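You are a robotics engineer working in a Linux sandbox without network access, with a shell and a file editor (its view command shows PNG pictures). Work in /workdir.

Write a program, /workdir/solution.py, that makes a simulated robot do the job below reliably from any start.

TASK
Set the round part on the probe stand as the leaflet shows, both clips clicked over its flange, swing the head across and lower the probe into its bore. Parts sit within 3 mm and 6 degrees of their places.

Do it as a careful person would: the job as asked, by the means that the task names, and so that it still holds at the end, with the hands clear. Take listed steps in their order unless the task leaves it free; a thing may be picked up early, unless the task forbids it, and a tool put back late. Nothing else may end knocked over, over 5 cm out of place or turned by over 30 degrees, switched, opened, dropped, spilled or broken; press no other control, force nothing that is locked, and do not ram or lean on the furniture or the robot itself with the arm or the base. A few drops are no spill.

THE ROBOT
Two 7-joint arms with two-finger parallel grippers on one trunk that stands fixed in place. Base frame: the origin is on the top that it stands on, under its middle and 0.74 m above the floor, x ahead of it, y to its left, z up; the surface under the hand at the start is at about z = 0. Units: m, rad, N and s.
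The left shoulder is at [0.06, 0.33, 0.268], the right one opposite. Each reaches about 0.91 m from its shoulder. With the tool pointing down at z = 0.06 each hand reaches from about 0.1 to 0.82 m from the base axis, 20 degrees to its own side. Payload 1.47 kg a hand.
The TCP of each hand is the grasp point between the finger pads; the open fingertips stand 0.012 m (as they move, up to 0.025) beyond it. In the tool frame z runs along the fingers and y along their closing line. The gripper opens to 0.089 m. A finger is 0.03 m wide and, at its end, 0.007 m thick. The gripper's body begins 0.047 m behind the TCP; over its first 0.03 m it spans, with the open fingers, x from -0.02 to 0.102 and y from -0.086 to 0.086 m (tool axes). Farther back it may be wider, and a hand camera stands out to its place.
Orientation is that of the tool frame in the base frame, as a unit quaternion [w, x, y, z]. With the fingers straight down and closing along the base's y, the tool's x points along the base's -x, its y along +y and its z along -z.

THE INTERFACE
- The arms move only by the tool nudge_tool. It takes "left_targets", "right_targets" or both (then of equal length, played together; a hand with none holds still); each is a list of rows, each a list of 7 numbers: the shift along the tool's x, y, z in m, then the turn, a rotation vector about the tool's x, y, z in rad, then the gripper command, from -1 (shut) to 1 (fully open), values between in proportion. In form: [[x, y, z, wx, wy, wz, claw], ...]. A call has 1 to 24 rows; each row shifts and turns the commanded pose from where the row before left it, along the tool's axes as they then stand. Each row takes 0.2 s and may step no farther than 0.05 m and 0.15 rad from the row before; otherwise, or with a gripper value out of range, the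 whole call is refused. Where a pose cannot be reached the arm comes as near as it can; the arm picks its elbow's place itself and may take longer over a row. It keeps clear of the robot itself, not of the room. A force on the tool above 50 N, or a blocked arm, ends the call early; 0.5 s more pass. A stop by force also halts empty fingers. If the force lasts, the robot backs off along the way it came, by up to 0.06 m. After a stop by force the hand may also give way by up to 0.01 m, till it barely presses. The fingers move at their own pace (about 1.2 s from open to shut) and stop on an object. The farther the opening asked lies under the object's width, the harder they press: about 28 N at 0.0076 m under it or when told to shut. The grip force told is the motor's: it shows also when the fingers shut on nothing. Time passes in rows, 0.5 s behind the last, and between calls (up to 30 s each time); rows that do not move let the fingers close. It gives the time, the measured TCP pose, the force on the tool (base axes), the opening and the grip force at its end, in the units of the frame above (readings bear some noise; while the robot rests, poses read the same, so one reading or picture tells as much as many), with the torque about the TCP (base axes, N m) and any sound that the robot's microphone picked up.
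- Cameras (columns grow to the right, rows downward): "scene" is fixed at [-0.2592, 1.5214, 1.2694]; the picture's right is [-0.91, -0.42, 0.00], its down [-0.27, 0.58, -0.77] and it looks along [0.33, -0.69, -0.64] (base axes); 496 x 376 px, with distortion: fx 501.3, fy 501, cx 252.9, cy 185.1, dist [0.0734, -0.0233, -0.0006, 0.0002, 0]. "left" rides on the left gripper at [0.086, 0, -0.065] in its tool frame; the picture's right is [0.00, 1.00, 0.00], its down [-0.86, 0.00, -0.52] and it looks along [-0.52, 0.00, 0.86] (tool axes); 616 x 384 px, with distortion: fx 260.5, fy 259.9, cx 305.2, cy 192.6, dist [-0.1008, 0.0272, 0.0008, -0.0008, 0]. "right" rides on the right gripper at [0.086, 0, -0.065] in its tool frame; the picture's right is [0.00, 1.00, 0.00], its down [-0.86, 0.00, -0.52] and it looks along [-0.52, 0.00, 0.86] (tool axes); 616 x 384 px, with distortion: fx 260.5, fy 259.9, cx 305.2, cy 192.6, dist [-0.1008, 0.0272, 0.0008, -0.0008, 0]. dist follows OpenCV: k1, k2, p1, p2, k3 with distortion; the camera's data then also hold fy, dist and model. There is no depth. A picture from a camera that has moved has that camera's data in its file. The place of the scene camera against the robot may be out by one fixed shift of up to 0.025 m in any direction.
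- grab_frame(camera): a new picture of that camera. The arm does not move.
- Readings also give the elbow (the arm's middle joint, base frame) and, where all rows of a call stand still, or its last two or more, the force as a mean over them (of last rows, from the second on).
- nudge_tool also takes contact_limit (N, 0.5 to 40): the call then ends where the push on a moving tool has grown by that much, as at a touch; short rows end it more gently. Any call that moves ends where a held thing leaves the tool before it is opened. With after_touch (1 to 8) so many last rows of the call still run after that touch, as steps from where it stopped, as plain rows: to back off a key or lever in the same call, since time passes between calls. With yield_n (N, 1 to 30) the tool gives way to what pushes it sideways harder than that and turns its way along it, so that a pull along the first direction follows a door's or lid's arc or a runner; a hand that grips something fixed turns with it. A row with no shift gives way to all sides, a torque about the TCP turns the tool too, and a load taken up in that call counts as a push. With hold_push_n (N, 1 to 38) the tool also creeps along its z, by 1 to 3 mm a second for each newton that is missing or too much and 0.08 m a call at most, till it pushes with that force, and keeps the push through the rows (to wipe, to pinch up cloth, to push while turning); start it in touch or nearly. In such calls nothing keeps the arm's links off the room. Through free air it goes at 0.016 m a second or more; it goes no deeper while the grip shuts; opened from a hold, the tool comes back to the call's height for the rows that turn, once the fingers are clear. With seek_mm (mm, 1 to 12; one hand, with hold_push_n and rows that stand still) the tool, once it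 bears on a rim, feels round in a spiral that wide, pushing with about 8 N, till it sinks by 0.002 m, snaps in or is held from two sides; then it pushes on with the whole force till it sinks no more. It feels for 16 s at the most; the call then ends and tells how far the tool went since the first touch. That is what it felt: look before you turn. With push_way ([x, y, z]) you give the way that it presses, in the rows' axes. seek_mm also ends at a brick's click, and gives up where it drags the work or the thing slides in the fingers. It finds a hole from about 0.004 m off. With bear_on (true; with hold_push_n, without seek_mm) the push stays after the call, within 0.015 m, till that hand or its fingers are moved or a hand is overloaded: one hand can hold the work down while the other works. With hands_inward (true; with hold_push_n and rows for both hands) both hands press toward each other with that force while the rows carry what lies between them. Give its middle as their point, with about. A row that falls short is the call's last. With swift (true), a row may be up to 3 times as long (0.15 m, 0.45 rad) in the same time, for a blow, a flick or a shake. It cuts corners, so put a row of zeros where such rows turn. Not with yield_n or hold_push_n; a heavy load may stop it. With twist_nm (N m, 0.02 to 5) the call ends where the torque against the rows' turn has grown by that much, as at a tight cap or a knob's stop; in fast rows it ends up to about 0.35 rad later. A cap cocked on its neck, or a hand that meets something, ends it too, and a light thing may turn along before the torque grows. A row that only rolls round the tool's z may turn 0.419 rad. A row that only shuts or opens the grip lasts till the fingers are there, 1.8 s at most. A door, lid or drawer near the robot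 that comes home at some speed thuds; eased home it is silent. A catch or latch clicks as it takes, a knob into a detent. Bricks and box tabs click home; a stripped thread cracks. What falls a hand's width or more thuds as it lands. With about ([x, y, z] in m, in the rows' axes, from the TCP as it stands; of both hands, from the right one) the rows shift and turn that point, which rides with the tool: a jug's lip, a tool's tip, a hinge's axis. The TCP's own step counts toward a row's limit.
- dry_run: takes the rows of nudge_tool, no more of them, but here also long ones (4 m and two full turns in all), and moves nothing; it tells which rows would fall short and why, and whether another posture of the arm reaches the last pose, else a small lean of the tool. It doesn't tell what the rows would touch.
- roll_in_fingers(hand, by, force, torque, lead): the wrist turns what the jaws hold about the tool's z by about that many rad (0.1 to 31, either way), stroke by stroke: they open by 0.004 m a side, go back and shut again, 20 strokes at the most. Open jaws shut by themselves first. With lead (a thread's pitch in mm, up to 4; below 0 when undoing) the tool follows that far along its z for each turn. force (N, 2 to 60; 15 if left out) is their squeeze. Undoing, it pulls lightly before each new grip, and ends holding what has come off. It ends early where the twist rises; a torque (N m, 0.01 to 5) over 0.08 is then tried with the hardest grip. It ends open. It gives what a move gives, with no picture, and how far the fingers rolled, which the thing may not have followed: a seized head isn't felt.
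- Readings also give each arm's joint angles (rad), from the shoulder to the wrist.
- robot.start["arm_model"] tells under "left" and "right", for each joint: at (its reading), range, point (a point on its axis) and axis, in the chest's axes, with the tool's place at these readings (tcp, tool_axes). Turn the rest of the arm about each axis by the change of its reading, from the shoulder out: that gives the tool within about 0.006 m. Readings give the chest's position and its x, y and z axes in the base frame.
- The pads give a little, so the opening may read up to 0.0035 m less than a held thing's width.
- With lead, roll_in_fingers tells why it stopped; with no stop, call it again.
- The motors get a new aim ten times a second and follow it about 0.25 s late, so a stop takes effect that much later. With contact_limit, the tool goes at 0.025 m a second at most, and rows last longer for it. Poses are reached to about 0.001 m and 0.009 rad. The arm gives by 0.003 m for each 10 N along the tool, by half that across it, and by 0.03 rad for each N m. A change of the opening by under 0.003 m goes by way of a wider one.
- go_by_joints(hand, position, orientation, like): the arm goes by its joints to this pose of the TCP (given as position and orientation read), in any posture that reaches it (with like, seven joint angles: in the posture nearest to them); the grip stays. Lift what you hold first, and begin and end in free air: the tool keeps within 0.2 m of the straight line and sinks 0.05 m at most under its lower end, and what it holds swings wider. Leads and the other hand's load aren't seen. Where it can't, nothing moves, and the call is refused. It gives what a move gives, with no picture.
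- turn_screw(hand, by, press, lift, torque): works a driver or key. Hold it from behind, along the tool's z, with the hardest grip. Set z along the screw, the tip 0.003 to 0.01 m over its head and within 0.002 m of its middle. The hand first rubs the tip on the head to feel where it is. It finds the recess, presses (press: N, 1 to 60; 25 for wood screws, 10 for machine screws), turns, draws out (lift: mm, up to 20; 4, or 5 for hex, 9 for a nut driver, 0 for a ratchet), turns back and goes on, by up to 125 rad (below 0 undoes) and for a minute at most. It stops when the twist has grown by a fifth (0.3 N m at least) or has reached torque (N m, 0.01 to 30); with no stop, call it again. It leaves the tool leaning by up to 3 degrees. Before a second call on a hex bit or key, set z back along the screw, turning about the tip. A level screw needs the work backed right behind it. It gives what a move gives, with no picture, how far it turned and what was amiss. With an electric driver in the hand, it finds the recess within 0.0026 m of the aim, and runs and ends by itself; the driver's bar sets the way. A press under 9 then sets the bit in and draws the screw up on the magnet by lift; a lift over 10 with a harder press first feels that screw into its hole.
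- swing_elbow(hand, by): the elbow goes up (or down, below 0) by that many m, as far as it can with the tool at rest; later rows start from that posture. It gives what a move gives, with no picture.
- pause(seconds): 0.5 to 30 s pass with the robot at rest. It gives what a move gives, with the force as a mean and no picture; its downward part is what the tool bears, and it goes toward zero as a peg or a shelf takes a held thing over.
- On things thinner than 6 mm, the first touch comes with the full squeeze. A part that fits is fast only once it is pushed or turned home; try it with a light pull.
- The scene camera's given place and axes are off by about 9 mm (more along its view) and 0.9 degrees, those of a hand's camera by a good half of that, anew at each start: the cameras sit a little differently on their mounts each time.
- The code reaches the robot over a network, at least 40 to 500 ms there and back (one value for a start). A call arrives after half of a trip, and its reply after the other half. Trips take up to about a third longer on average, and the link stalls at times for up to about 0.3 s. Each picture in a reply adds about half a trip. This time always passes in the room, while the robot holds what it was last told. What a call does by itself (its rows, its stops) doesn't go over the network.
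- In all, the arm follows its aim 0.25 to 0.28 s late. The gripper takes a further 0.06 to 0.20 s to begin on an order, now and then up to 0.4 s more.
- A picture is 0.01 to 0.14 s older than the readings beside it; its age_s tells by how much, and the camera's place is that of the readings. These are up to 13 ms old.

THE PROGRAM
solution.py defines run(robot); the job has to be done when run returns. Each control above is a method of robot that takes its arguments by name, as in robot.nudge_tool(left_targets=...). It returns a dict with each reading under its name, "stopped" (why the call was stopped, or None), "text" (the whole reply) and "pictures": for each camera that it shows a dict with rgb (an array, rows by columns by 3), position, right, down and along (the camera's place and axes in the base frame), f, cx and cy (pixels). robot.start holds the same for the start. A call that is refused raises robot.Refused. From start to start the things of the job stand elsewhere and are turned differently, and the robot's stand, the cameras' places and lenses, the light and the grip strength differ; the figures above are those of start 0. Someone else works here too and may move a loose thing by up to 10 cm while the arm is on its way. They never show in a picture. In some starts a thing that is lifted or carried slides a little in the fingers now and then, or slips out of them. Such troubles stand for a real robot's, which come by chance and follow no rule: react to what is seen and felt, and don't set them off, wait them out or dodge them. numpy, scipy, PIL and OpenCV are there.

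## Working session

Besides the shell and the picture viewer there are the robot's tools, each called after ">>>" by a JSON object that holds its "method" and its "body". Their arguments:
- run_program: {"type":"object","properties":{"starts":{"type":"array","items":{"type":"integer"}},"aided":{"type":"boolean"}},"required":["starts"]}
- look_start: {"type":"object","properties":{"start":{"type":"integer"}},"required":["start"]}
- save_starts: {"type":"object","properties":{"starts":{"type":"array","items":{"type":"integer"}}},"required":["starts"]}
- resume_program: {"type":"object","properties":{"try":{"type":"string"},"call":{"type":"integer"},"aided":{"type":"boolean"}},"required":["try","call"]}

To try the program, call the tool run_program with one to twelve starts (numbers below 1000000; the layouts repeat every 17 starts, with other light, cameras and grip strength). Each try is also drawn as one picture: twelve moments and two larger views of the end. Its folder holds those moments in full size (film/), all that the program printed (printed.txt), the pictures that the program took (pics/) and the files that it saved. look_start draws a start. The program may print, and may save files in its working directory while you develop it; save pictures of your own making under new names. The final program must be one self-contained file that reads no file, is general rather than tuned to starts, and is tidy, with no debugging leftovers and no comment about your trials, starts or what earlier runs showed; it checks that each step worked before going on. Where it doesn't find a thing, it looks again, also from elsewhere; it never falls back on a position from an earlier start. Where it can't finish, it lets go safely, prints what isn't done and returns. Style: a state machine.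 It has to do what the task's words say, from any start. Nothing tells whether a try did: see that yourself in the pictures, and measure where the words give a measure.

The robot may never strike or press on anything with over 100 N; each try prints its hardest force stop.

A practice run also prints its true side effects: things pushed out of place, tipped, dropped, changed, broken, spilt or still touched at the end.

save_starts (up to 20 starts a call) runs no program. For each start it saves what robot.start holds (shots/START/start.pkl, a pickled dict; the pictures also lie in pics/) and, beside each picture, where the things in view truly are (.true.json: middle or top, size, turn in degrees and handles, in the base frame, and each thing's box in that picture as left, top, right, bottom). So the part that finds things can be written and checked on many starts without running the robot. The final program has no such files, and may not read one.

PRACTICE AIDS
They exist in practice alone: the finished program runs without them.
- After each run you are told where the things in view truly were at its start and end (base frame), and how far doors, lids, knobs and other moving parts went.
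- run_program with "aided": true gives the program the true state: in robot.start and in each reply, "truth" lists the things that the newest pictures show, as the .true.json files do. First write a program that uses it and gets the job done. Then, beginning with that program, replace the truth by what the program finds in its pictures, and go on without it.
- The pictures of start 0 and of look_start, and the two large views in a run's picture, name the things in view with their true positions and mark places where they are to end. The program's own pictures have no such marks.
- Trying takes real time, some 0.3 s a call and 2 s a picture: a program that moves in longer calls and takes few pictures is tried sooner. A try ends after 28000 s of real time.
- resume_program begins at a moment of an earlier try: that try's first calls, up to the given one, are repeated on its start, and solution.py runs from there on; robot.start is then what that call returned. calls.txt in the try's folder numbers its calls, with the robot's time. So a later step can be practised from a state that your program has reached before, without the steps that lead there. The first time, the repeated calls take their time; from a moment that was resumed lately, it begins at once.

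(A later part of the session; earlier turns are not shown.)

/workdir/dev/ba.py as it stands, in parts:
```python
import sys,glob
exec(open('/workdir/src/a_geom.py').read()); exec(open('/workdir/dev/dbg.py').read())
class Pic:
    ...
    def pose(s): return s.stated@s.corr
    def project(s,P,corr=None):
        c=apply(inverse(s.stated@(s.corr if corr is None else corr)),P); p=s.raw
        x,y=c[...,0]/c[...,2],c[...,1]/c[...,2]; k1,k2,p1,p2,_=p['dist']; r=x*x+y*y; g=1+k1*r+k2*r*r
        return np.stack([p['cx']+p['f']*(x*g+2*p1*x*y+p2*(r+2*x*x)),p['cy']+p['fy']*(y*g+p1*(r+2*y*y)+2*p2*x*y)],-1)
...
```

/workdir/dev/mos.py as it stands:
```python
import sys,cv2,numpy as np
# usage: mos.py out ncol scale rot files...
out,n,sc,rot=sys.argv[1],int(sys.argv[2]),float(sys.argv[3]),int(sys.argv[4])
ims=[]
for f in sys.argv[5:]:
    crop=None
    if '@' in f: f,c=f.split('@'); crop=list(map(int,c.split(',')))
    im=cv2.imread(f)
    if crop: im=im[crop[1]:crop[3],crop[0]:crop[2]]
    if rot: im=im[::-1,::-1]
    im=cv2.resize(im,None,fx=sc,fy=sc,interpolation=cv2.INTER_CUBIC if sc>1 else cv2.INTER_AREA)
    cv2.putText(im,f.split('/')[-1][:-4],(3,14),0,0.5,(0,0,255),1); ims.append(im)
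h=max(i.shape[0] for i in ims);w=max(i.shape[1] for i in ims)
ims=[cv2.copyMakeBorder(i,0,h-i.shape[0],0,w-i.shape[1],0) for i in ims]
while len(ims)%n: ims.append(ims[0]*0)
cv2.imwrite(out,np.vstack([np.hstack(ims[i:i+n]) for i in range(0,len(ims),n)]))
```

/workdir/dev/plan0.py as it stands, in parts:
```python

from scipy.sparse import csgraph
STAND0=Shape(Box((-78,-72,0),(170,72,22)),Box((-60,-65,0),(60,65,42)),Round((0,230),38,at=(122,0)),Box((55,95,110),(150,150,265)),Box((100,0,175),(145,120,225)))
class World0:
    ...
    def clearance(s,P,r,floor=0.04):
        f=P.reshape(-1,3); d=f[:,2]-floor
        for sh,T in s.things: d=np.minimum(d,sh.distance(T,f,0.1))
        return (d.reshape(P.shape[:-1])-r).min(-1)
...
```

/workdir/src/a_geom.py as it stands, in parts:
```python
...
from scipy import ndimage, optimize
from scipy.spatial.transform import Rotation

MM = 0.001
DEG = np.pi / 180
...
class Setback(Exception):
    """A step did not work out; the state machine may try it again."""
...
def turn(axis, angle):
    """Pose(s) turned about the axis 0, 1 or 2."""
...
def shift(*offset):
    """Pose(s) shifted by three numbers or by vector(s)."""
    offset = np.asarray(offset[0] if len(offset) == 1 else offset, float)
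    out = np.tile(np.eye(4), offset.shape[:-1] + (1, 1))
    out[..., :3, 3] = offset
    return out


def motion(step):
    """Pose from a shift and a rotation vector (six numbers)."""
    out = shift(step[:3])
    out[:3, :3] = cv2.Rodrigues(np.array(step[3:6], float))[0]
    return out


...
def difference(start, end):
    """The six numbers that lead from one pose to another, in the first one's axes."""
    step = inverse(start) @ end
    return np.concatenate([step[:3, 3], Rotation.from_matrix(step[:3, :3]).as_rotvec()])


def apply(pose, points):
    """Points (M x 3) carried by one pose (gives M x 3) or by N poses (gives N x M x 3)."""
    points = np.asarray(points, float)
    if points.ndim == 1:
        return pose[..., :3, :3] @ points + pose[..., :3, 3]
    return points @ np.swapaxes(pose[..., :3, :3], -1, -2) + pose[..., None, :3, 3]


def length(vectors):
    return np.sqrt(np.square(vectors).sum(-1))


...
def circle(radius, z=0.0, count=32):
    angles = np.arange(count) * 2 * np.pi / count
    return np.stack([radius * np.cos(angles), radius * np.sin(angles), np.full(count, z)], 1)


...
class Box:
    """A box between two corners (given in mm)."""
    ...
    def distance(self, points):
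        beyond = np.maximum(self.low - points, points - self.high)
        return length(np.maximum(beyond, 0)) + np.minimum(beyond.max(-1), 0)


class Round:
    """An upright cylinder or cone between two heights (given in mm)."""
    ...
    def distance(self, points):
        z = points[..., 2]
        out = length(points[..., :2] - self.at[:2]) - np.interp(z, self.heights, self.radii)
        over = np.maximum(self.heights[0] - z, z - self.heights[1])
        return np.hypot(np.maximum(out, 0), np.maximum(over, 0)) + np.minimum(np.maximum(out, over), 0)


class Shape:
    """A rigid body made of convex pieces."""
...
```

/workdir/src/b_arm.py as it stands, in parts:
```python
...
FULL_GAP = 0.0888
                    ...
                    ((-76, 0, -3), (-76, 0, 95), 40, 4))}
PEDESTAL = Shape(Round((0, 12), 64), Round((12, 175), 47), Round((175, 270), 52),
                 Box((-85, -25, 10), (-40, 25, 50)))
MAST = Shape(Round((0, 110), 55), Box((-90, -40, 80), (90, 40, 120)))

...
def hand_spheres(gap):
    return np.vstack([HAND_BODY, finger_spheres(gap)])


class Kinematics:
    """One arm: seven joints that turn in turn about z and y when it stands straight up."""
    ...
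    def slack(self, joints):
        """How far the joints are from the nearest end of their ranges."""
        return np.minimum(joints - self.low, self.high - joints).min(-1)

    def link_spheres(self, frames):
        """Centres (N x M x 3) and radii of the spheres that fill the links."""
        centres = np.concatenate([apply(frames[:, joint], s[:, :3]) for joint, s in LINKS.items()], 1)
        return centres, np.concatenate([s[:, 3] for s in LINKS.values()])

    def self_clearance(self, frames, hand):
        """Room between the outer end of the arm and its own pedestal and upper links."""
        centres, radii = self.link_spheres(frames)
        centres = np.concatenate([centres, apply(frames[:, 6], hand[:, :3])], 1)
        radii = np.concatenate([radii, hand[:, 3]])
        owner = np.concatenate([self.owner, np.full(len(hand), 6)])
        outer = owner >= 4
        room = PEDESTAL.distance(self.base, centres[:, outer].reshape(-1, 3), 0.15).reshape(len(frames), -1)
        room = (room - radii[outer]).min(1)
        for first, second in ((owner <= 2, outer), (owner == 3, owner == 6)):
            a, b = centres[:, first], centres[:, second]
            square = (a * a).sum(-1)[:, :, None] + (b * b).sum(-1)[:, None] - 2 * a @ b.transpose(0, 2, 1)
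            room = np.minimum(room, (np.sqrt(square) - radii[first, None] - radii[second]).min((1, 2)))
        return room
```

View /workdir/pics/m.png

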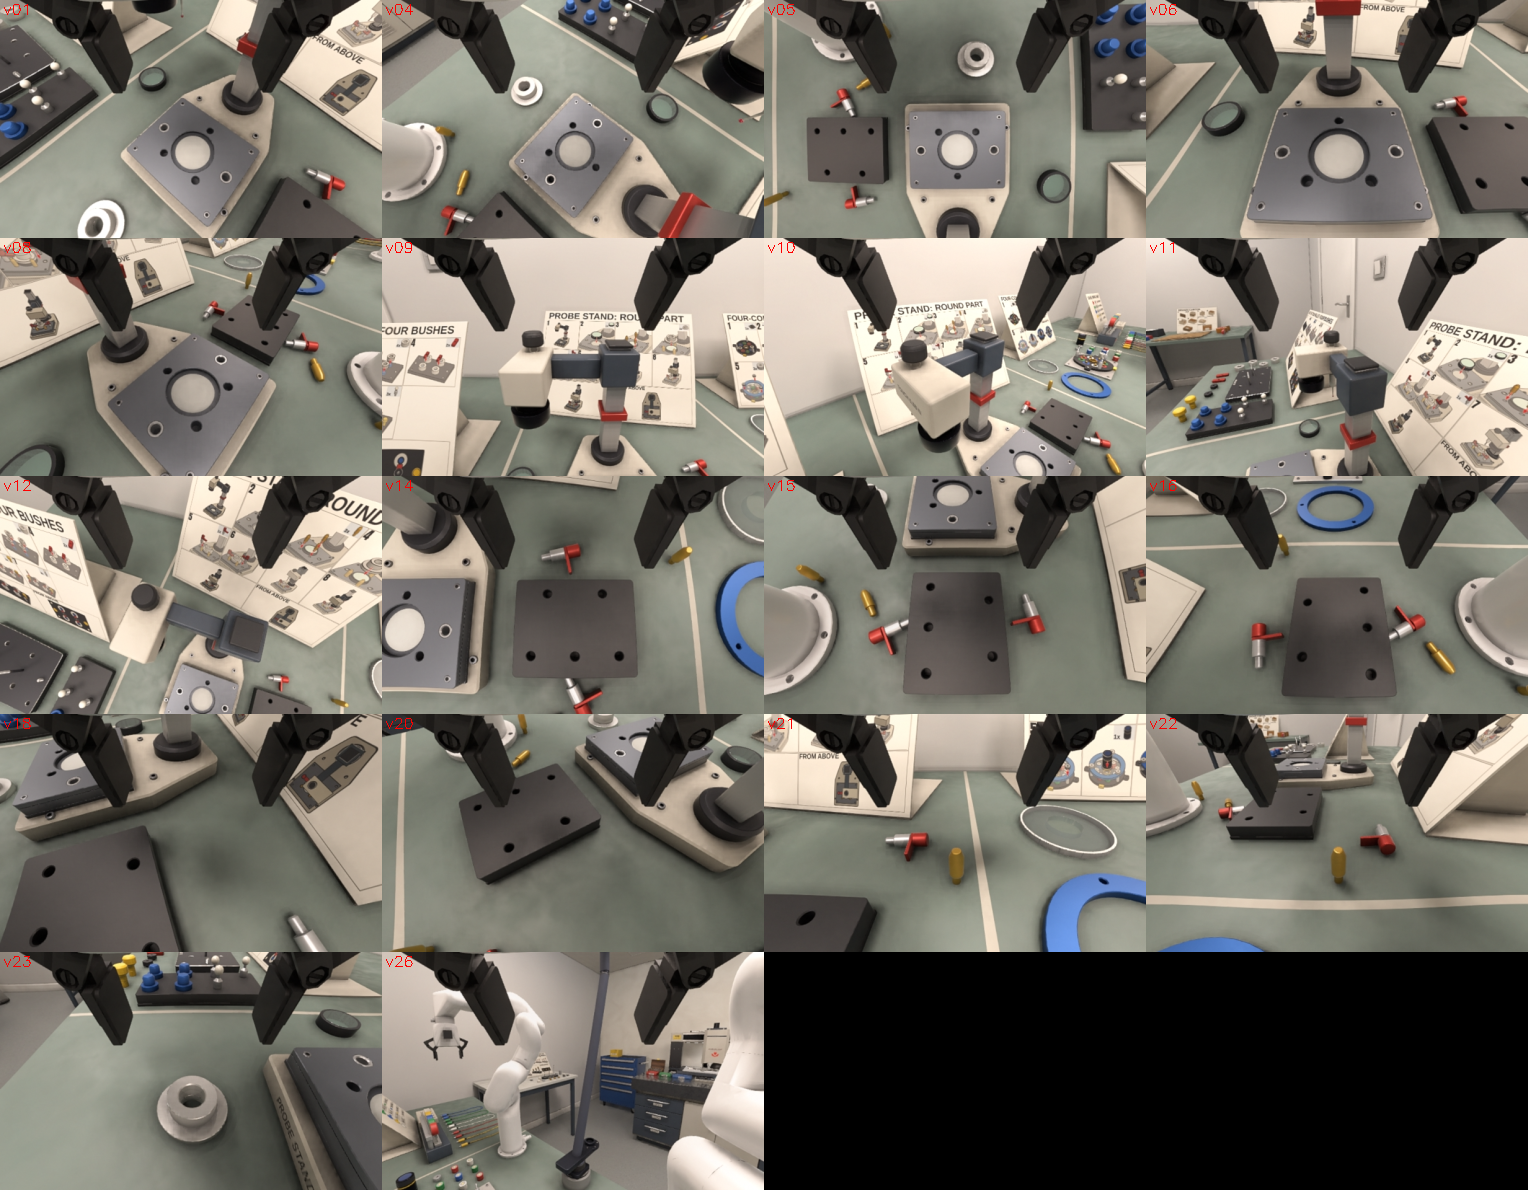

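```bash
cd /workdir && python dev/mos.py pics/m.png 2 1.4 1 runs/003_start0/l00.png runs/003_start0/l01.png runs/003_start0/l02.png runs/003_start0/l03.png runs/003_start0/l10.png runs/003_start0/l11.png; cat > dev/truths.py <<'E'
import json,glob
def truth(s):
    seen={}
    for f in sorted(glob.glob(f'/workdir/shots/{s}/pics/*.true.json')):
        for t in json.load(open(f))['things']:
            seen[(t['name'],tuple(t.get('centre',t.get('top',[]))))]=t
    return list(seen.values())
if __name__=='__main__':
    for s in range(17):
        T=truth(s); print('start',s)
        for t in T:
            if t['name'] in('glass insert','round part','centring pin','stage clip','pin holder','swivel column','small probe head'):
                print('   ',t['name'],t['centre'],t['yaw'],t['tilt'])
E
python dev/truths.py | awk '{printf "%s", ($1=="start"? "\n":"") $0 ";"}' | sed 's/   */ /g; s/centring //g; s/stage //g; s/ insert//g; s/round //g; s/0\././g; s/, /,/g'
```

```text
start 0; glass [.332,.675,.007] 53.0 0; part [.126,.548,.012] -125.0 0; pin [.351,.215,.019] -169.0 0; pin [.081,.405,.019] -157.0 0; pin [.16,.37,.006] -149.0 90; clip [.198,.33,.007] -29.0 87; clip [.348,.356,.007] -23.0 87;
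start 1; glass [.248,.472,.007] -74.0 0; part [.412,.451,.012] 124.0 0; pin [.135,.239,.019] 46.0 0; pin [.434,.239,.019] -155.0 0; pin [.364,.024,.019] -148.0 0; clip [.167,.078,.007] 103.0 87; clip [.134,.111,.007] -176.0 87;Traceback (most recent call last):
  File "/workdir/dev/truths.py", line 13, in <module>
    print('   ',t['name'],t['centre'],t['yaw'],t['tilt'])
                                      ~^^^^^^^
KeyError: 'yaw'
```

View /workdir/pics/m.png

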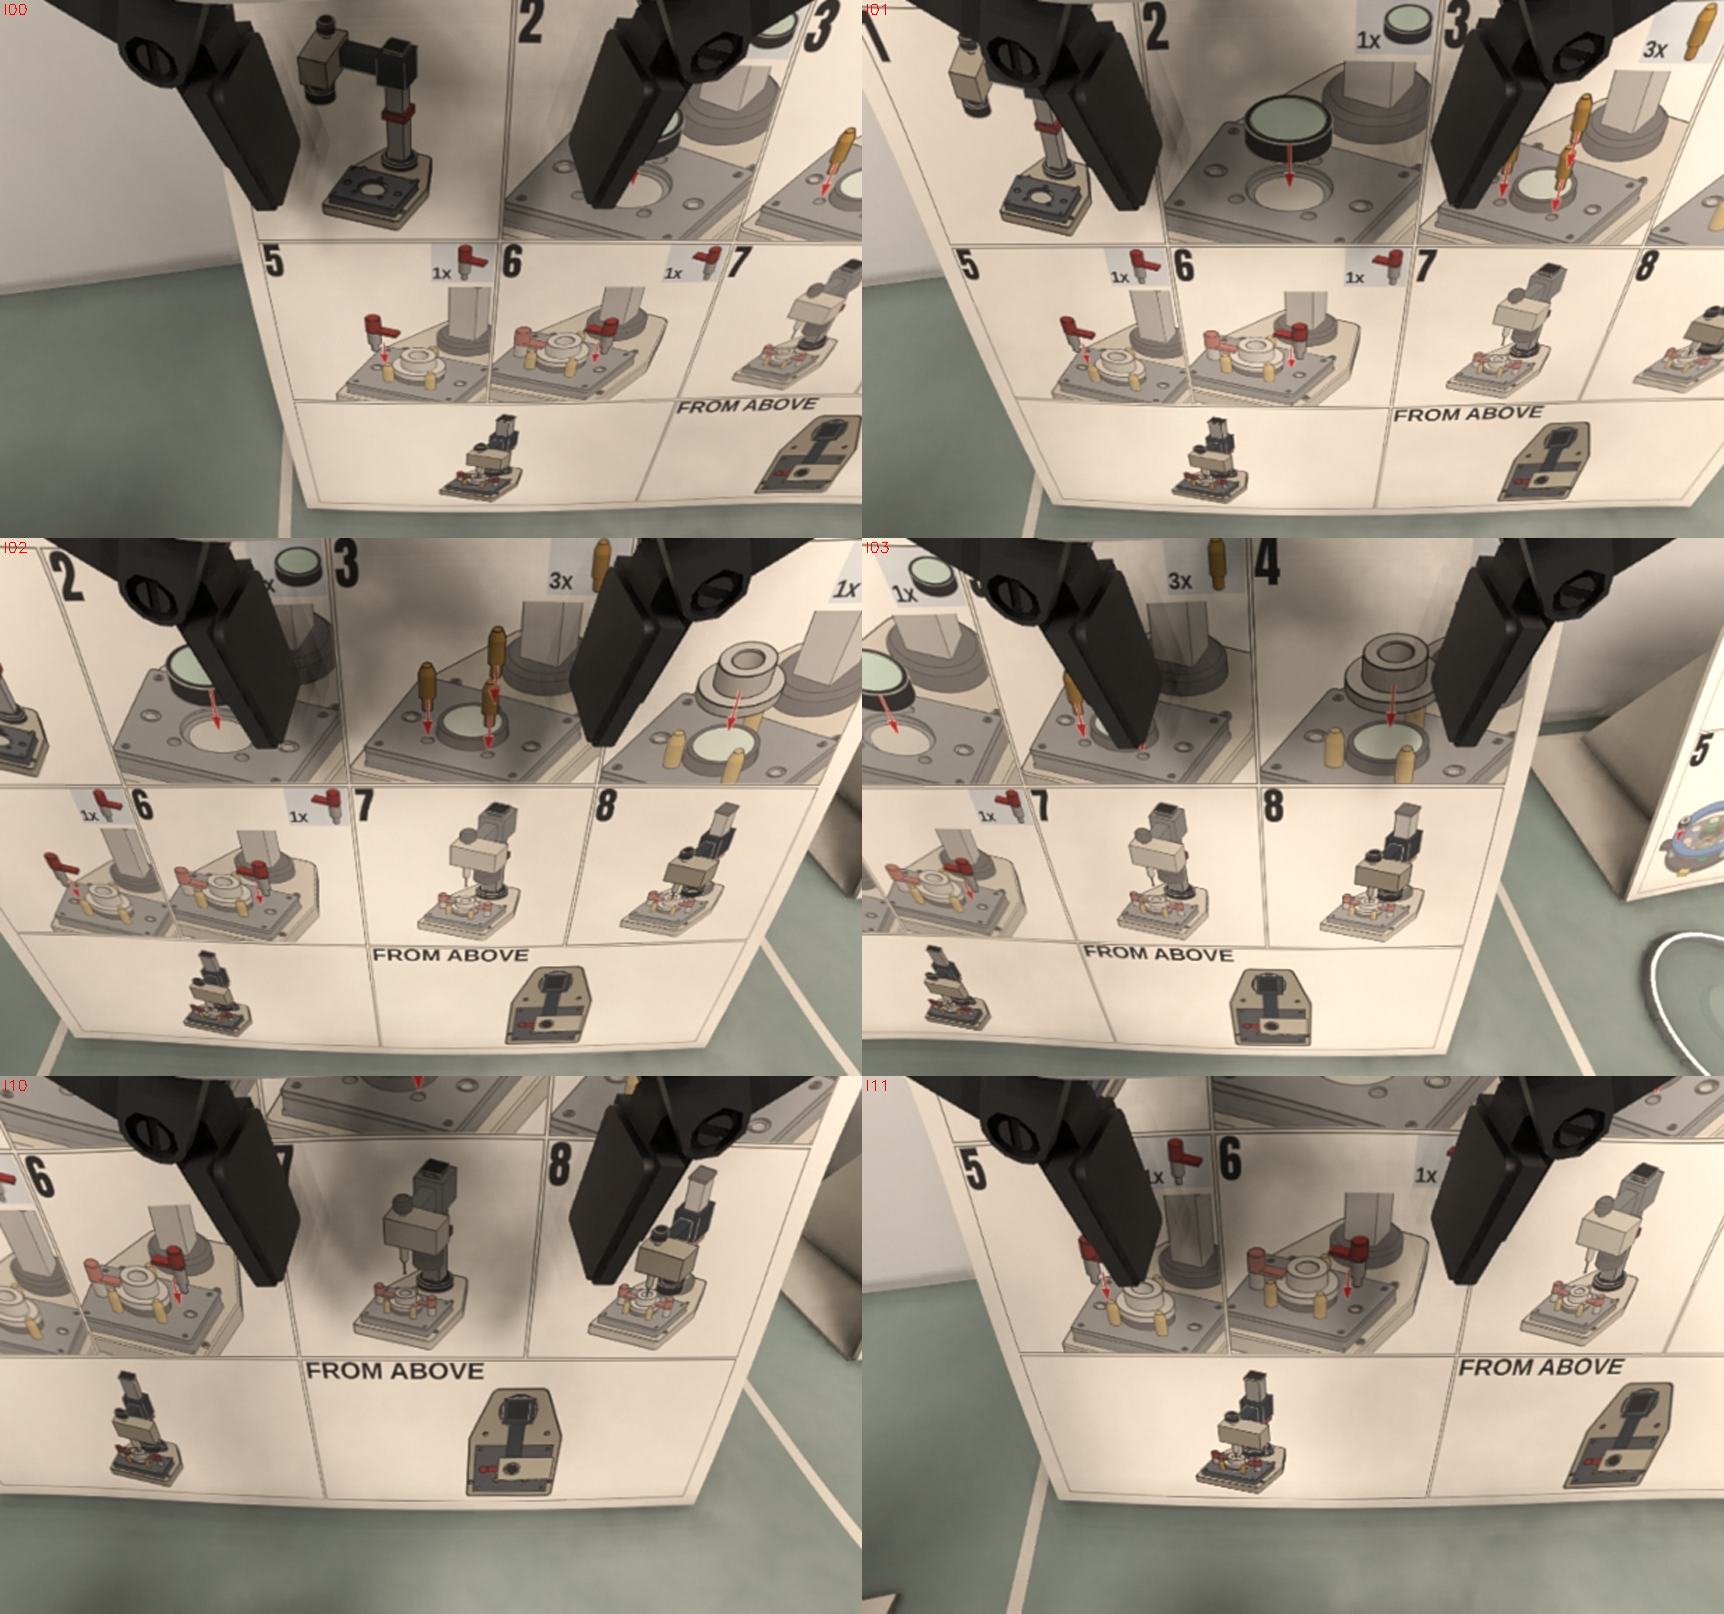

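```bash
cd /workdir && sed -i "s/t\['yaw'\],t\['tilt'\]/t.get('yaw'),t.get('tilt')/" dev/truths.py && python dev/truths.py | awk '{printf "%s", ($1=="start"? "\n":"") $0 ";"}' | sed 's/   */ /g; s/centring //g; s/stage //g; s/ insert//g; s/round //g; s/\([^0-9]\)0\./\1./g; s/, /,/g; s/\.0 / /g'
```

```text
start 0; glass [.332,.675,.007] 53 0; part [.126,.548,.012] -125 0; pin [.351,.215,.019] -169 0; pin [.081,.405,.019] -157 0; pin [.16,.37,.006] -149 90; clip [.198,.33,.007] -29 87; clip [.348,.356,.007] -23 87;
start 1; glass [.248,.472,.007] -74 0; part [.412,.451,.012] 124 0; pin [.135,.239,.019] 46 0; pin [.434,.239,.019] -155 0; pin [.364,.024,.019] -148 0; clip [.167,.078,.007] 103 87; clip [.134,.111,.007] -176 87; small probe head [.37,.4,.2] None None; swivel column [.386,.318,.118] None None; pin holder [.229,.129,.01] -60 0;
start 2; glass [.136,.204,.007] -99 0; part [.36,.503,.012] 99 0; pin [.169,.31,.019] 12 0; pin [.387,.225,.019] -104 0; pin [.365,.064,.019] -96 0; clip [.172,.401,.007] 133 87; clip [.401,.148,.007] -169 87;
start 3; glass [.204,.534,.007] -24 0; part [.109,.432,.012] -171 0; pin [.175,.312,.019] -8 0; pin [.386,.234,.019] -78 0; pin [.312,.126,.019] -60 0; clip [.175,.244,.007] 59 87;
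start 4; glass [.092,.66,.007] 59 0; part [.118,.519,.012] -26 0; pin [.285,.243,.019] 30 0; pin [.232,.607,.019] -133 0; pin [.343,.246,.019] 81 0; clip [.166,.419,.007] 115 87; clip [.408,.371,.007] -109 87;
start 5; glass [.112,.231,.007] 2 0; part [.357,.496,.012] -131 0; pin [.417,.164,.019] -115 0; pin [.163,.271,.019] 70 0; pin [.097,.116,.019] -163 0; clip [.361,.089,.007] -101 87; clip [.162,.159,.007] 26 87;
start 6; glass [.172,.484,.007] 33 0; part [.354,.5,.012] 59 0; pin [.28,.265,.019] -64 0; pin [.314,.045,.019] 74 0; pin [.38,.193,.019] -103 0; clip [.067,.25,.01] -113 51; clip [.393,.267,.007] 23 87; small probe head [.37,.45,.2] None None; swivel column [.386,.368,.118] None None;
start 7; glass [.11,.639,.007] 137 0; part [.358,.684,.012] -108 0; pin [.147,.54,.019] -163 0; pin [.259,.383,.019] -41 0; pin [.189,.395,.019] -2 0; clip [.075,.556,.007] 39 87; clip [.274,.266,.007] -178 87;
start 8; glass [.379,.482,.007] 31 0; part [.168,.769,.012] -67 0; pin [.238,.523,.012] -69 60; pin [.309,.311,.019] 180 0; pin [.272,.348,.006] 166 90; clip [.244,.33,.007] -178 87; clip [.154,.651,.007] -67 87; small probe head [.37,.7,.2] None None;
start 9; glass [.332,.699,.007] 154 0; part [.118,.499,.012] 167 0; pin [.24,.425,.019] 40 0; pin [.193,.333,.019] -72 0; pin [.389,.38,.019] 106 0; clip [.403,.42,.007] 63 87; clip [.197,.257,.007] -84 87;
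start 10; glass [.318,.694,.007] -121 0; part [.152,.658,.012] 5 0; pin [.252,.266,.006] -8 90; pin [.146,.481,.019] 25 0; pin [.32,.235,.019] 79 0; clip [.373,.256,.007] 52 87; clip [.205,.387,.007] 177 87;
start 11; glass [.147,.66,.007] 18 0; part [.346,.694,.012] 96 0; pin [.381,.381,.019] 86 0; pin [.173,.583,.019] -131 0; pin [.124,.575,.019] -129 0; clip [.247,.618,.007] 30 87; clip [.232,.192,.007] 66 87;
start 12; glass [.219,.529,.007] 157 0; part [.077,.488,.012] -31 0; pin [.237,.14,.019] 132 0; pin [.141,.211,.019] -44 0; pin [.477,.352,.019] 106 0; clip [.145,.457,.01] -26 51; clip [.187,.274,.007] -176 87;
start 13; glass [.348,.656,.007] 74 0; part [.406,.361,.012] 32 0; pin [.205,.207,.006] 5 90; pin [.197,.25,.006] 163 90; pin [.16,.486,.019] 88 0; clip [.325,.248,.007] 110 87; clip [.24,.615,.007] 47 87;
start 14; glass [.2,.463,.007] 4 0; part [.389,.182,.012] 174 0; pin [.259,.228,.019] -23 0; pin [.096,.436,.019] -71 0; pin [.214,.001,.019] 47 0; clip [.148,.231,.007] -82 87; clip [.376,.107,.007] -74 87;
start 15; glass [.219,.657,.007] -125 0; part [.389,.646,.012] -152 0; pin [.188,.336,.019] 114 0; pin [.144,.461,.019] -27 0; pin [.442,.219,.019] -34 0; clip [.148,.593,.016] 46 87; clip [.356,.317,.007] 79 87;
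start 16; glass [.117,.551,.007] 21 0; part [.089,.443,.012] -172 0; pin [.057,.227,.019] 154 0; pin [.157,.272,.019] -171 0; pin [.295,.153,.019] 86 0; clip [.397,.31,.007] -157 87; clip [.242,.132,.007] -110 87;
```

```bash
cd /workdir && python dev/mos.py pics/m.png 5 0.5 1 $(for i in $(seq 0 16); do echo shots/$i/pics/000_left.png; done) shots/3/pics/000_right.png shots/7/pics/000_right.png shots/13/pics/000_right.png; python - <<'E'
import pickle,numpy as np
np.set_printoptions(precision=3,suppress=True,linewidth=170)
for s in range(17):
    d=pickle.load(open(f'/workdir/shots/{s}/start.pkl','rb')); p=d['pictures']['left']
    print(s,d['left_position'],d['right_position'],round(p['f']),p['rgb'].shape,np.array(p['dist'])[:2],np.array(d['left_joint angles']).round(1))
print(d.keys()); print(p.keys())
E
```

```text
0 [0.0683, 0.7305, 0.3597] [0.5496, -0.3302, 0.2163] 260 (384, 616, 3) [-0.101  0.027] [-1.5 -0.3 -0.   1.9 -0.   1.5  1.6]
1 [0.3681, 0.5247, 0.3598] [0.4624, 0.016, 0.2554] 260 (384, 616, 3) [-0.101  0.027] [-0.9 -0.4  0.2  2.   0.1  1.5  2.5]
2 [0.1865, 0.7098, 0.3379] [0.4627, 0.01, 0.2996] 260 (384, 616, 3) [-0.101  0.027] [-1.2 -0.3 -0.1  2.  -0.   1.4  1.9]
3 [0.0679, 0.7306, 0.2909] [0.39, 0.0367, 0.3315] 260 (384, 616, 3) [-0.101  0.027] [-1.6 -0.3  0.   2.1  0.   1.3  1.6]
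4 [0.068, 0.7301, 0.3599] [0.462, 0.0261, 0.3389] 260 (384, 616, 3) [-0.101  0.027] [-1.5 -0.3 -0.   1.9 -0.   1.5  1.6]
5 [0.186, 0.7099, 0.2551] [0.4565, 0.0767, 0.2657] 260 (384, 616, 3) [-0.101  0.027] [-1.3 -0.2  0.   2.2  0.   1.2  1.9]
6 [0.3727, 0.5306, 0.3597] [0.5497, -0.33, 0.2161] 260 (384, 616, 3) [-0.101  0.027] [-0.6 -0.4  0.   2.   0.   1.5  2.6]
7 [0.0682, 0.7305, 0.2941] [0.3856, 0.0685, 0.3206] 260 (384, 616, 3) [-0.101  0.027] [-1.5 -0.3 -0.   2.1 -0.   1.3  1.6]
8 [0.068, 0.7305, 0.3599] [0.4615, 0.0353, 0.2695] 260 (384, 616, 3) [-0.101  0.027] [-1.5 -0.3 -0.   1.9 -0.   1.5  1.6]
9 [0.0682, 0.7304, 0.3602] [0.4618, 0.0303, 0.3076] 260 (384, 616, 3) [-0.101  0.027] [-1.5 -0.3 -0.   1.9 -0.   1.5  1.6]
10 [0.0682, 0.7303, 0.326] [0.4567, 0.0753, 0.2498] 260 (384, 616, 3) [-0.101  0.027] [-1.5 -0.3 -0.   2.  -0.   1.4  1.6]
11 [0.0681, 0.7305, 0.296] [0.3872, 0.0593, 0.2986] 260 (384, 616, 3) [-0.101  0.027] [-1.5 -0.3 -0.   2.1 -0.   1.3  1.6]
12 [0.0683, 0.7305, 0.2542] [0.3853, 0.0699, 0.3547] 260 (384, 616, 3) [-0.101  0.027] [-1.6 -0.2  0.   2.2  0.   1.2  1.6]
13 [0.0683, 0.7304, 0.3037] [0.4591, 0.0594, 0.2666] 260 (384, 616, 3) [-0.101  0.027] [-1.5 -0.3 -0.   2.1 -0.   1.3  1.6]
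14 [0.0683, 0.7306, 0.2904] [0.4618, 0.026, 0.2987] 260 (384, 616, 3) [-0.101  0.027] [-1.5 -0.3 -0.   2.1 -0.   1.3  1.6]
15 [0.0683, 0.7306, 0.3455] [0.3875, 0.0563, 0.3013] 260 (384, 616, 3) [-0.101  0.027] [-1.5 -0.3 -0.   2.  -0.   1.4  1.6]
16 [0.0682, 0.7305, 0.2721] [0.388, 0.0525, 0.3279] 260 (384, 616, 3) [-0.101  0.027] [-1.5 -0.3 -0.   2.2 -0.   1.2  1.6]
dict_keys(['stopped', 'text', 't', 'left_position', 'left_orientation', 'left_contact_force', 'left_torque', 'left_finger_gap', 'left_gripper_force', 'left_joint angles', 'left_elbow', 'right_position', 'right_orientation', 'right_contact_force', 'right_torque', 'right_finger_gap', 'right_gripper_force', 'right_joint angles', 'right_elbow', 'chest position', 'chest axes', 'pictures', 'arm_model'])
dict_keys(['position', 'right', 'down', 'along', 'f', 'cx', 'cy', 'fy', 'dist', 'model', 'age_s', 'rgb'])
```

View /workdir/pics/m.png

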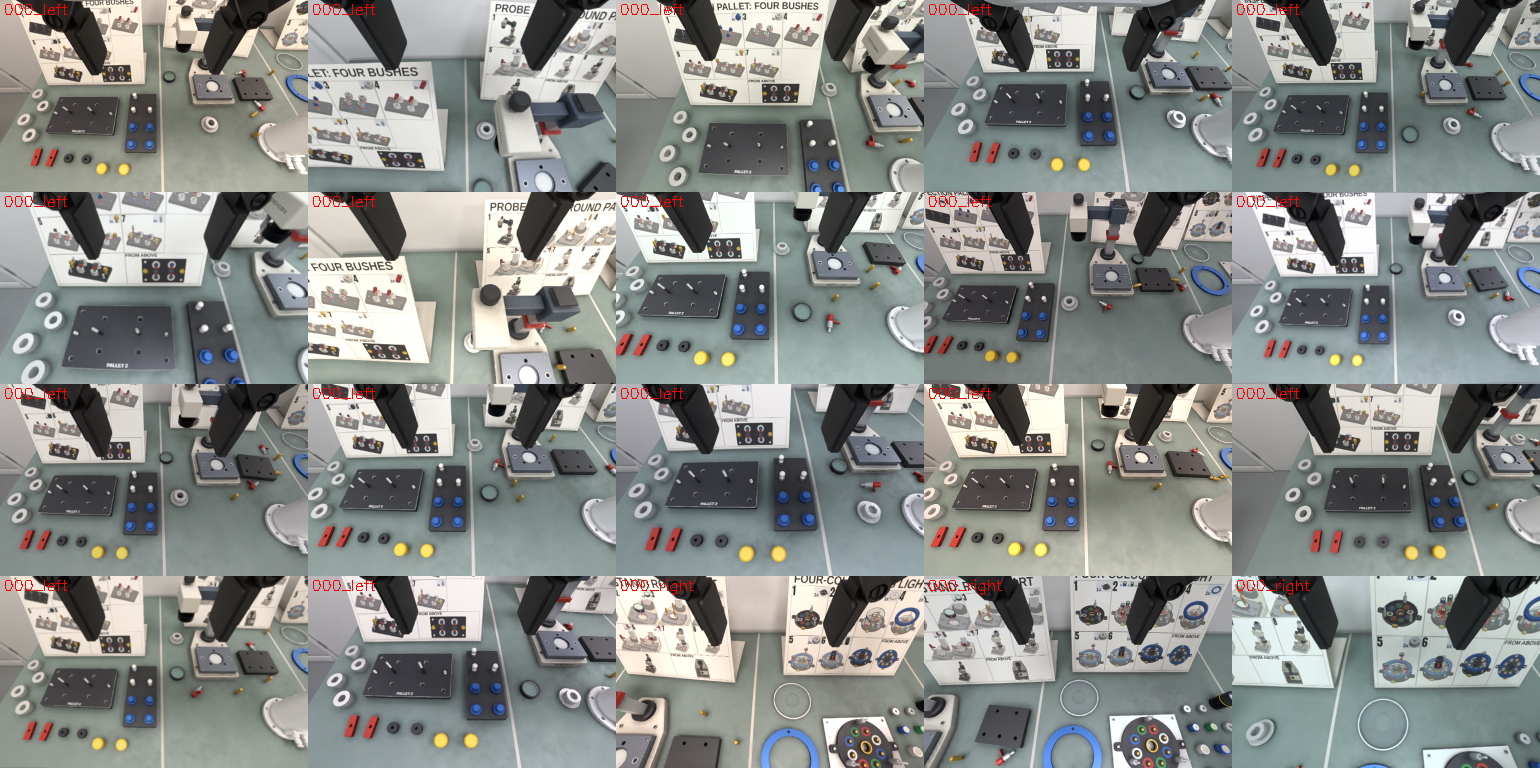

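```bash
cd /workdir && cat > t.py <<'E'
from dev.meas import *
p=P('v26'); im=p.rgb[:,:,::-1].copy(); im=cv2.resize(im,None,fx=2,fy=2)
print(p.pose[:3,3])
for z in np.arange(0,1.0,0.1):
    for x in (0,-0.1,-0.2):
        uv=p.project(np.array([[x,0,z]]))[0]*2
        cv2.circle(im,tuple(int(v) for v in uv),3,(0,0,255),-1)
# rays of the pole in the plane y=0
cv2.imwrite('pics/a.png',im[::-1,::-1])
E
python t.py
```

```text
[0.361 0.304 0.475]
```

View /workdir/pics/a.png

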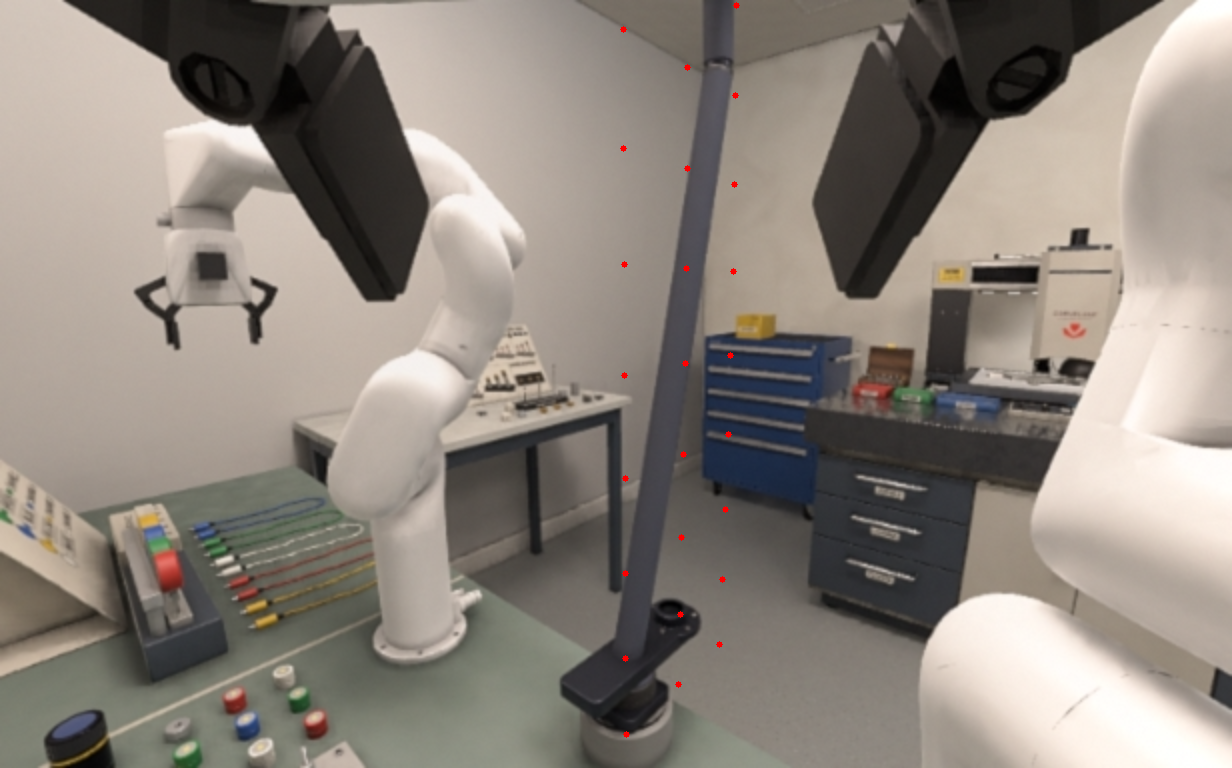

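```bash
cd /workdir && python - <<'E'
import re
s=open('src/b_arm.py').read()
s=s.replace("MAST = Shape(Round((0, 110), 55), Box((-90, -40, 80), (90, 40, 120)))",
"""MAST = Shape(Round((0, 110), 52), Box((-145, -35, 85), (85, 35, 125)), Box((-70, -20, 120), (20, 20, 330)),
             Box((-120, -20, 330), (-30, 20, 540)), Box((-180, -20, 540), (-80, 20, 800)))""")
open('src/b_arm.py','w').write(s)
E
cat > src/e_motion.py <<'E'


# ---------------------------------------------------------------- moving

class Arm:
    """One arm as the interface offers it."""

    def __init__(self, robot, side):
        self.robot, self.side, self.reply = robot, side, robot.start
        self.kinematics = Kinematics(robot.start["arm_model"][side], robot.start["chest position"])
        self.aim, self.opening = self.pose, FULL_GAP

    def reading(self, name):
        return np.array(self.reply[f"{self.side}_{name}"])

    @property
    def pose(self):
        pose = shift(self.reading("position"))
        pose[:3, :3] = Rotation.from_quat(np.roll(self.reading("orientation"), -1)).as_matrix()
        return pose

    @property
    def joints(self):
        return self.reading("joint angles")

    @property
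    def gap(self):
        return float(self.reading("finger_gap"))

    def jump(self, joints):
        """Go to a posture by the joints; tells whether the arm got there."""
        pose = self.kinematics.frames(joints)[0, 6]
        self.reply = self.robot.go_by_joints(
            hand=self.side, position=pose[:3, 3].tolist(), like=joints.tolist(),
            orientation=np.roll(Rotation.from_matrix(pose[:3, :3]).as_quat(), 1).tolist())
        self.aim = self.pose if self.reply["stopped"] else pose
        return not self.reply["stopped"]

    def nudge(self, steps, **options):
        """Play up to 24 rows; tells whether they ran to their end."""
        claw = min(2 * self.opening / FULL_GAP - 1, 1.0)
        rows = [[*map(float, step), float(claw)] for step in steps]
        self.reply = self.robot.nudge_tool(**{f"{self.side}_targets": rows}, **options)
        for step in steps:
            self.aim = self.aim @ motion(step)
        ended_early = self.reply["stopped"] or "out of reach" in self.reply["text"]
        if ended_early or options.keys() - {"contact_limit"}:
            self.aim = self.pose
        return not ended_early

    def slide(self, *poses, pace=0.02, **options):
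        """Go straight from pose to pose, by at most pace a row; tells whether the last was reached."""
        steps = []
        for start, end in zip((self.aim, *poses), poses):
            whole = difference(start, end)
            count = int(max(length(whole[:3]) / pace, length(whole[3:]) / (5 * pace))) + 1
            stations = [motion(whole * k / count) for k in range(count + 1)]
            steps += map(difference, stations, stations[1:])
        return all(self.nudge(steps[k:k + 24], **options) for k in range(0, len(steps), 24))

    def settle(self, pose, within=0.4 * MM):
        """Work off what the arm's slack leaves between the tool and a pose close by."""
        for _ in range(4):
            error = difference(self.pose, pose)
            if length(error[:3]) < within and length(error[3:]) < 0.6 * DEG:
                break
            self.slide(self.aim @ motion(error))

    def grip(self, opening):
        self.opening = opening
        self.nudge(np.zeros((1, 6)))


class Pilot:
    """Takes the arm through the known world without touching anything."""

    BERTH = 0.012

    def __init__(self, arm, world):
        self.arm, self.kinematics, self.world = arm, arm.kinematics, world
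        self.random = np.random.default_rng(0)

    def link_room(self, frames, hand):
        """Room that the links have to spare, against the world and against the robot itself."""
        centres, radii = self.kinematics.link_spheres(frames)
        outer = self.kinematics.owner > 1
        room = self.world.clearance(centres[:, outer], radii[outer]) - 0.012
        return np.minimum(room, self.kinematics.self_room(frames, hand))

    def room(self, joints, hand):
        frames = self.kinematics.frames(joints)
        hand_room = self.world.clearance(apply(frames[:, 6], hand[:, :3]), hand[:, 3], floor=0.035)
        return np.minimum(hand_room, self.link_room(frames, hand))

    def postures(self, pose, hand):
        """The postures that reach a pose with the links clear, and how awkward each is."""
        joints = self.kinematics.postures(pose)
        frames = self.kinematics.frames(joints)
        high = frames[:, 2, 2, 3] > 0.36
        joints, frames = joints[high], frames[high]
        if len(joints) == 0:
            return joints, np.zeros(0)
        room = self.link_room(frames, hand)
        cost = (2 * (0.565 - frames[:, 2, 2, 3]) + 0.004 / (np.clip(room, 0, 0.04) + 0.004)
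                + 0.08 / np.minimum(self.kinematics.slack(joints), 0.5)
                + 0.04 / (np.minimum(np.abs(joints[:, 5]), 0.5) + 0.02) - 0.3)
        return joints[room > 0], cost[room > 0]

    def posture(self, start, end, hand):
        """The best posture at one pose from which the arm can slide to another: (cost, joints) or None."""
        ends, end_costs = self.postures(end, hand)
        starts, start_costs = (ends, end_costs) if start is end or len(ends) == 0 else self.postures(start, hand)
        if len(starts) == 0:
            return None
        change = np.abs(starts[:, None] - ends).max(2)
        costs = (start_costs[:, None] + end_costs) / 2 + np.where(change < 0.6, 0.5 * change, np.inf)
        costs = costs.min(1) + 0.02 * np.abs(starts - self.arm.joints).sum(1)
        return (costs.min(), starts[costs.argmin()]) if np.isfinite(costs.min()) else None

    def route(self, goal, hand):
        """Postures that lead to the goal, from a roadmap whose legs are checked as they are needed."""
        ends = np.array([self.arm.joints, goal])
        end_room = self.room(ends, hand)

        def is_free(a, b):
            joints = np.linspace(a, b, int(np.abs(a - b).max() / 0.04) + 3)
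            near_ends = end_room - 0.003 + 0.04 * np.abs(joints[:, None] - ends).max(2)
            return (self.room(joints, hand) > np.minimum(near_ends.min(1), self.BERTH)).all()

        if is_free(*ends):
            return [goal]
        for spread in (0.3, 0.5, 0.9):
            along = self.random.uniform(-0.3, 1.3, (700, 1)).clip(0, 1)
            nodes = ends[0] + along * (goal - ends[0])
            nodes += self.random.normal(size=nodes.shape) * self.random.uniform(0.2, 1, along.shape) * spread
            nodes = nodes[self.kinematics.slack(nodes) > 0.1]
            frames = self.kinematics.frames(nodes)
            nodes = nodes[(frames[:, 2, 2, 3] > 0.36) & (frames[:, 6, 2, 3] < 0.55)]
            nodes = np.vstack([ends, nodes[self.room(nodes, hand) > 1.5 * self.BERTH][:120]])
            change = np.abs(nodes[:, None] - nodes)
            legs, checked = change.max(2) + 0.3 * change.sum(2) + 1, set()
            for _ in range(500):
                costs, onward = csgraph.dijkstra(legs, indices=1, return_predecessors=True)
                if not np.isfinite(costs[0]):
                    break
                path = [0]
                while path[-1] != 1:
                    path.append(onward[path[-1]])
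                for leg in zip(path, path[1:]):
                    if leg not in checked and not is_free(*nodes[list(leg)]):
                        legs[leg] = legs[leg[::-1]] = 0
                        break
                    checked.add(leg)
                else:
                    return list(nodes[path[1:]])
        raise Setback("no clear way for the arm")

    def follow(self, goal):
        """One leg of a route, in halves where the tool would stray too far from a straight line."""
        tool = self.kinematics.frames(np.linspace(self.arm.joints, goal, 21))[:, 6, :3, 3]
        stray = length(tool - np.linspace(tool[0], tool[-1], 21)).max()
        if stray > 0.15 or tool[:, 2].min() < min(tool[0, 2], tool[-1, 2]) - 0.035:
            self.follow((self.arm.joints + goal) / 2)
            self.follow(goal)
        elif not self.arm.jump(goal):
            raise Setback(f"the arm stopped on its way ({self.arm.reply['stopped']})")

    def travel(self, goal, hand):
        for joints in self.route(goal, hand):
            self.follow(joints)
E
python - <<'E'
s=open('/workdir/src/b_arm.py').read()
i=s.index('    def self_clearance')
s=s[:i]+'''    def self_room(self, frames, hand):
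        """Room to spare between the outer end of the arm and its own pedestal and upper links.

        The controller keeps a berth of its own, a smaller one for the fingers and what they hold.
        """
        centres, radii = self.link_spheres(frames)
        centres = np.concatenate([centres, apply(frames[:, 6], hand[:, :3])], 1)
        radii = np.concatenate([radii, hand[:, 3]])
        owner = np.concatenate([self.owner, np.full(len(hand), 6)])
        outer = owner >= 4
        berth = np.concatenate([np.full(len(self.owner), 0.028), np.where(hand[:, 2] > -0.03, 0.014, 0.024)])
        room = PEDESTAL.pieces[1].distance(centres[:, outer] - self.base[:3, 3])
        room = (room - (radii + berth)[outer]).min(1)
        for first, second in ((owner <= 2, outer), (owner == 3, owner == 6)):
            a, b = centres[:, first], centres[:, second]
            square = (a * a).sum(-1)[:, :, None] + (b * b).sum(-1)[:, None] - 2 * a @ b.transpose(0, 2, 1)
            room = np.minimum(room, (np.sqrt(square) - radii[first, None] - radii[second]).min((1, 2)) - 0.03)
        return room
'''
s=s.replace("""PEDESTAL = Shape(Round((0, 12), 64), Round((12, 175), 47), Round((175, 270), 52),
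                 Box((-85, -25, 10), (-40, 25, 50)))""","""PEDESTAL = Shape(Round((0, 12), 64), Round((12, 270), (46, 52)), Box((-85, -25, 10), (-40, 25, 50)))""")
open('/workdir/src/b_arm.py','w').write(s)
s=open('/workdir/src/a_geom.py').read()
s=s.replace("from scipy.spatial","from scipy.sparse import csgraph\nfrom scipy.spatial")
open('/workdir/src/a_geom.py','w').write(s)
E
```

```text
(no output)
```

```bash
cd /workdir && cat > src/c_things.py <<'E'


# ---------------------------------------------------------------- the things of the job

STAGE_TOP = 0.040
STAND = Shape(Box((-54, -66, 20), (54, 66, 40)), Box((-67, -76, 0), (80, 76, 20)),
              Box((80, -68, 0), (110, 68, 20)), Box((110, -55, 0), (140, 55, 20)), Box((140, -42, 0), (166, 42, 20)),
              Round((20, 36), 32, at=(122, 0)), Round((36, 237), 24, at=(122, 0)),
              Round((113, 128), 30, at=(122, 0)))
COLUMN = shift(0.122, 0, 0)
HEAD = Shape(Box((-27, -27, 176), (27, 27, 228)), Box((-13, 25, 186), (13, 100, 218)),
             Box((-68, 96, 175), (22, 148, 226)), Round((137, 176), 25, at=(-42, 122)),
             Round((135, 176), 9, at=(0, 122)), Round((112, 135), 3, at=(0, 122)),
             Round((226, 256), 15, at=(0, 122)))
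E
cat > src/d_world.py <<'E'


# ---------------------------------------------------------------- the known world

class Clutter:
    """Whatever else stands on the table, as heights over a grid; what has not been seen counts as full."""

    CELL, CORNER, CELLS = 0.006, np.array([-0.24, -0.3, 0.0]), (176, 236, 64)
    TALLEST = 0.276

    def __init__(self):
        self.ground = self.CORNER + self.CELL * np.moveaxis(np.indices(self.CELLS[:2] + (1,))[..., 0], 0, -1)
        self.fill(np.full(self.CELLS[:2], self.TALLEST))

    def fill(self, heights):
        self.heights = heights
        free = np.arange(self.CELLS[2]) * self.CELL >= heights[..., None]
        self.field = (ndimage.distance_transform_edt(free) * self.CELL).astype(np.float32)

    def distance(self, points):
        return ndimage.map_coordinates(self.field, ((points - self.CORNER) / self.CELL).T, order=1, mode="nearest")


class World:
    """The table, the bodies whose places are known, and the clutter."""

    def __init__(self, base):
        self.bodies = {"mast": (MAST, np.eye(4)), "pedestal": (PEDESTAL, base)}
        self.clutter = Clutter()

    def distance(self, points, without=(), horizon=0.08):
        """Distance of points (... x 3) from everything that stands on the table."""
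        flat = points.reshape(-1, 3)
        out = self.clutter.distance(flat)
        for name, (shape, pose) in self.bodies.items():
            if name not in without:
                out = np.minimum(out, shape.distance(pose, flat, horizon))
        return out.reshape(points.shape[:-1])

    def clearance(self, centres, radii, floor=0.0, without=()):
        """The least room round each set of spheres (N x M), the table at the floor's height included."""
        return (np.minimum(self.distance(centres, without), centres[..., 2] - floor) - radii).min(-1)
E
cat > dev/collect1.py <<'E'

import pickle,time
np.set_printoptions(precision=3,suppress=True,linewidth=170)
DOWN=turn(1,np.pi)
def viewpose(target,dist,yaw,lean):
    return shift(target)@turn(2,yaw)@turn(1,lean)@DOWN@shift(0,0,-dist)@turn(1,21*DEG)@shift(-0.086,0,0.065)
def run(robot):
    t0=time.time(); print('begin',t0%10000)
    left,right=Arm(robot,'left'),Arm(robot,'right')
    for a in (right,left): a.slide(shift(0,0,0.38-a.pose[2,3])@a.pose,pace=0.045)
    T=shift(0.25,-0.62,0.4)@turn(2,1.5)@DOWN
    Q=right.kinematics.postures(T); right.jump(Q[(np.abs(Q-right.joints).sum(1)*0.1-3*right.kinematics.frames(Q)[:,2,2,3]).argmin()])
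    w=World(left.kinematics.base); p=Pilot(left,w); hand=hand_spheres(FULL_GAP)
    for i,(tg,yaw,lean) in enumerate([((0.18,0.72,0),0,0),((0.42,0.72,0),0,0),((0.42,0.2,0),0,0),((0.2,0.12,0),0,0),((0.25,0.42,0),0,0),((0.3,0.45,0),90,-30),((0.3,0.55,0),-90,-30)]):
        best=[]
        for y in ((0,180) if lean==0 else (yaw,)):
            T=viewpose(np.array(tg),0.44/np.cos(lean*DEG),y*DEG,lean*DEG); b=p.posture(T,T,hand)
            if b: best.append(b)
        if not best: print('none',i); continue
        q=min(best,key=lambda b:b[0])[1]; t=time.time()
        try: p.travel(q,hand)
        except Setback as e: print(i,e); continue
        t1=time.time(); r=robot.grab_frame(camera='left')
        pickle.dump(dict(pic=r['pictures']['left'],state={k:v for k,v in left.reply.items() if k not in('pictures','truth')},truth=r.get('truth')),open(f'v{i:02d}.pkl','wb'))
        print(i,q.round(1),round(np.abs(q-left.joints).max(),2),round(t1-t,1),round(time.time()-t1,1),left.reply['t'])
    print('end',time.time()%10000)
E
cat src/a_geom.py src/b_arm.py src/c_things.py src/d_world.py src/e_motion.py dev/collect1.py > solution.py
```

```text
(no output)
```

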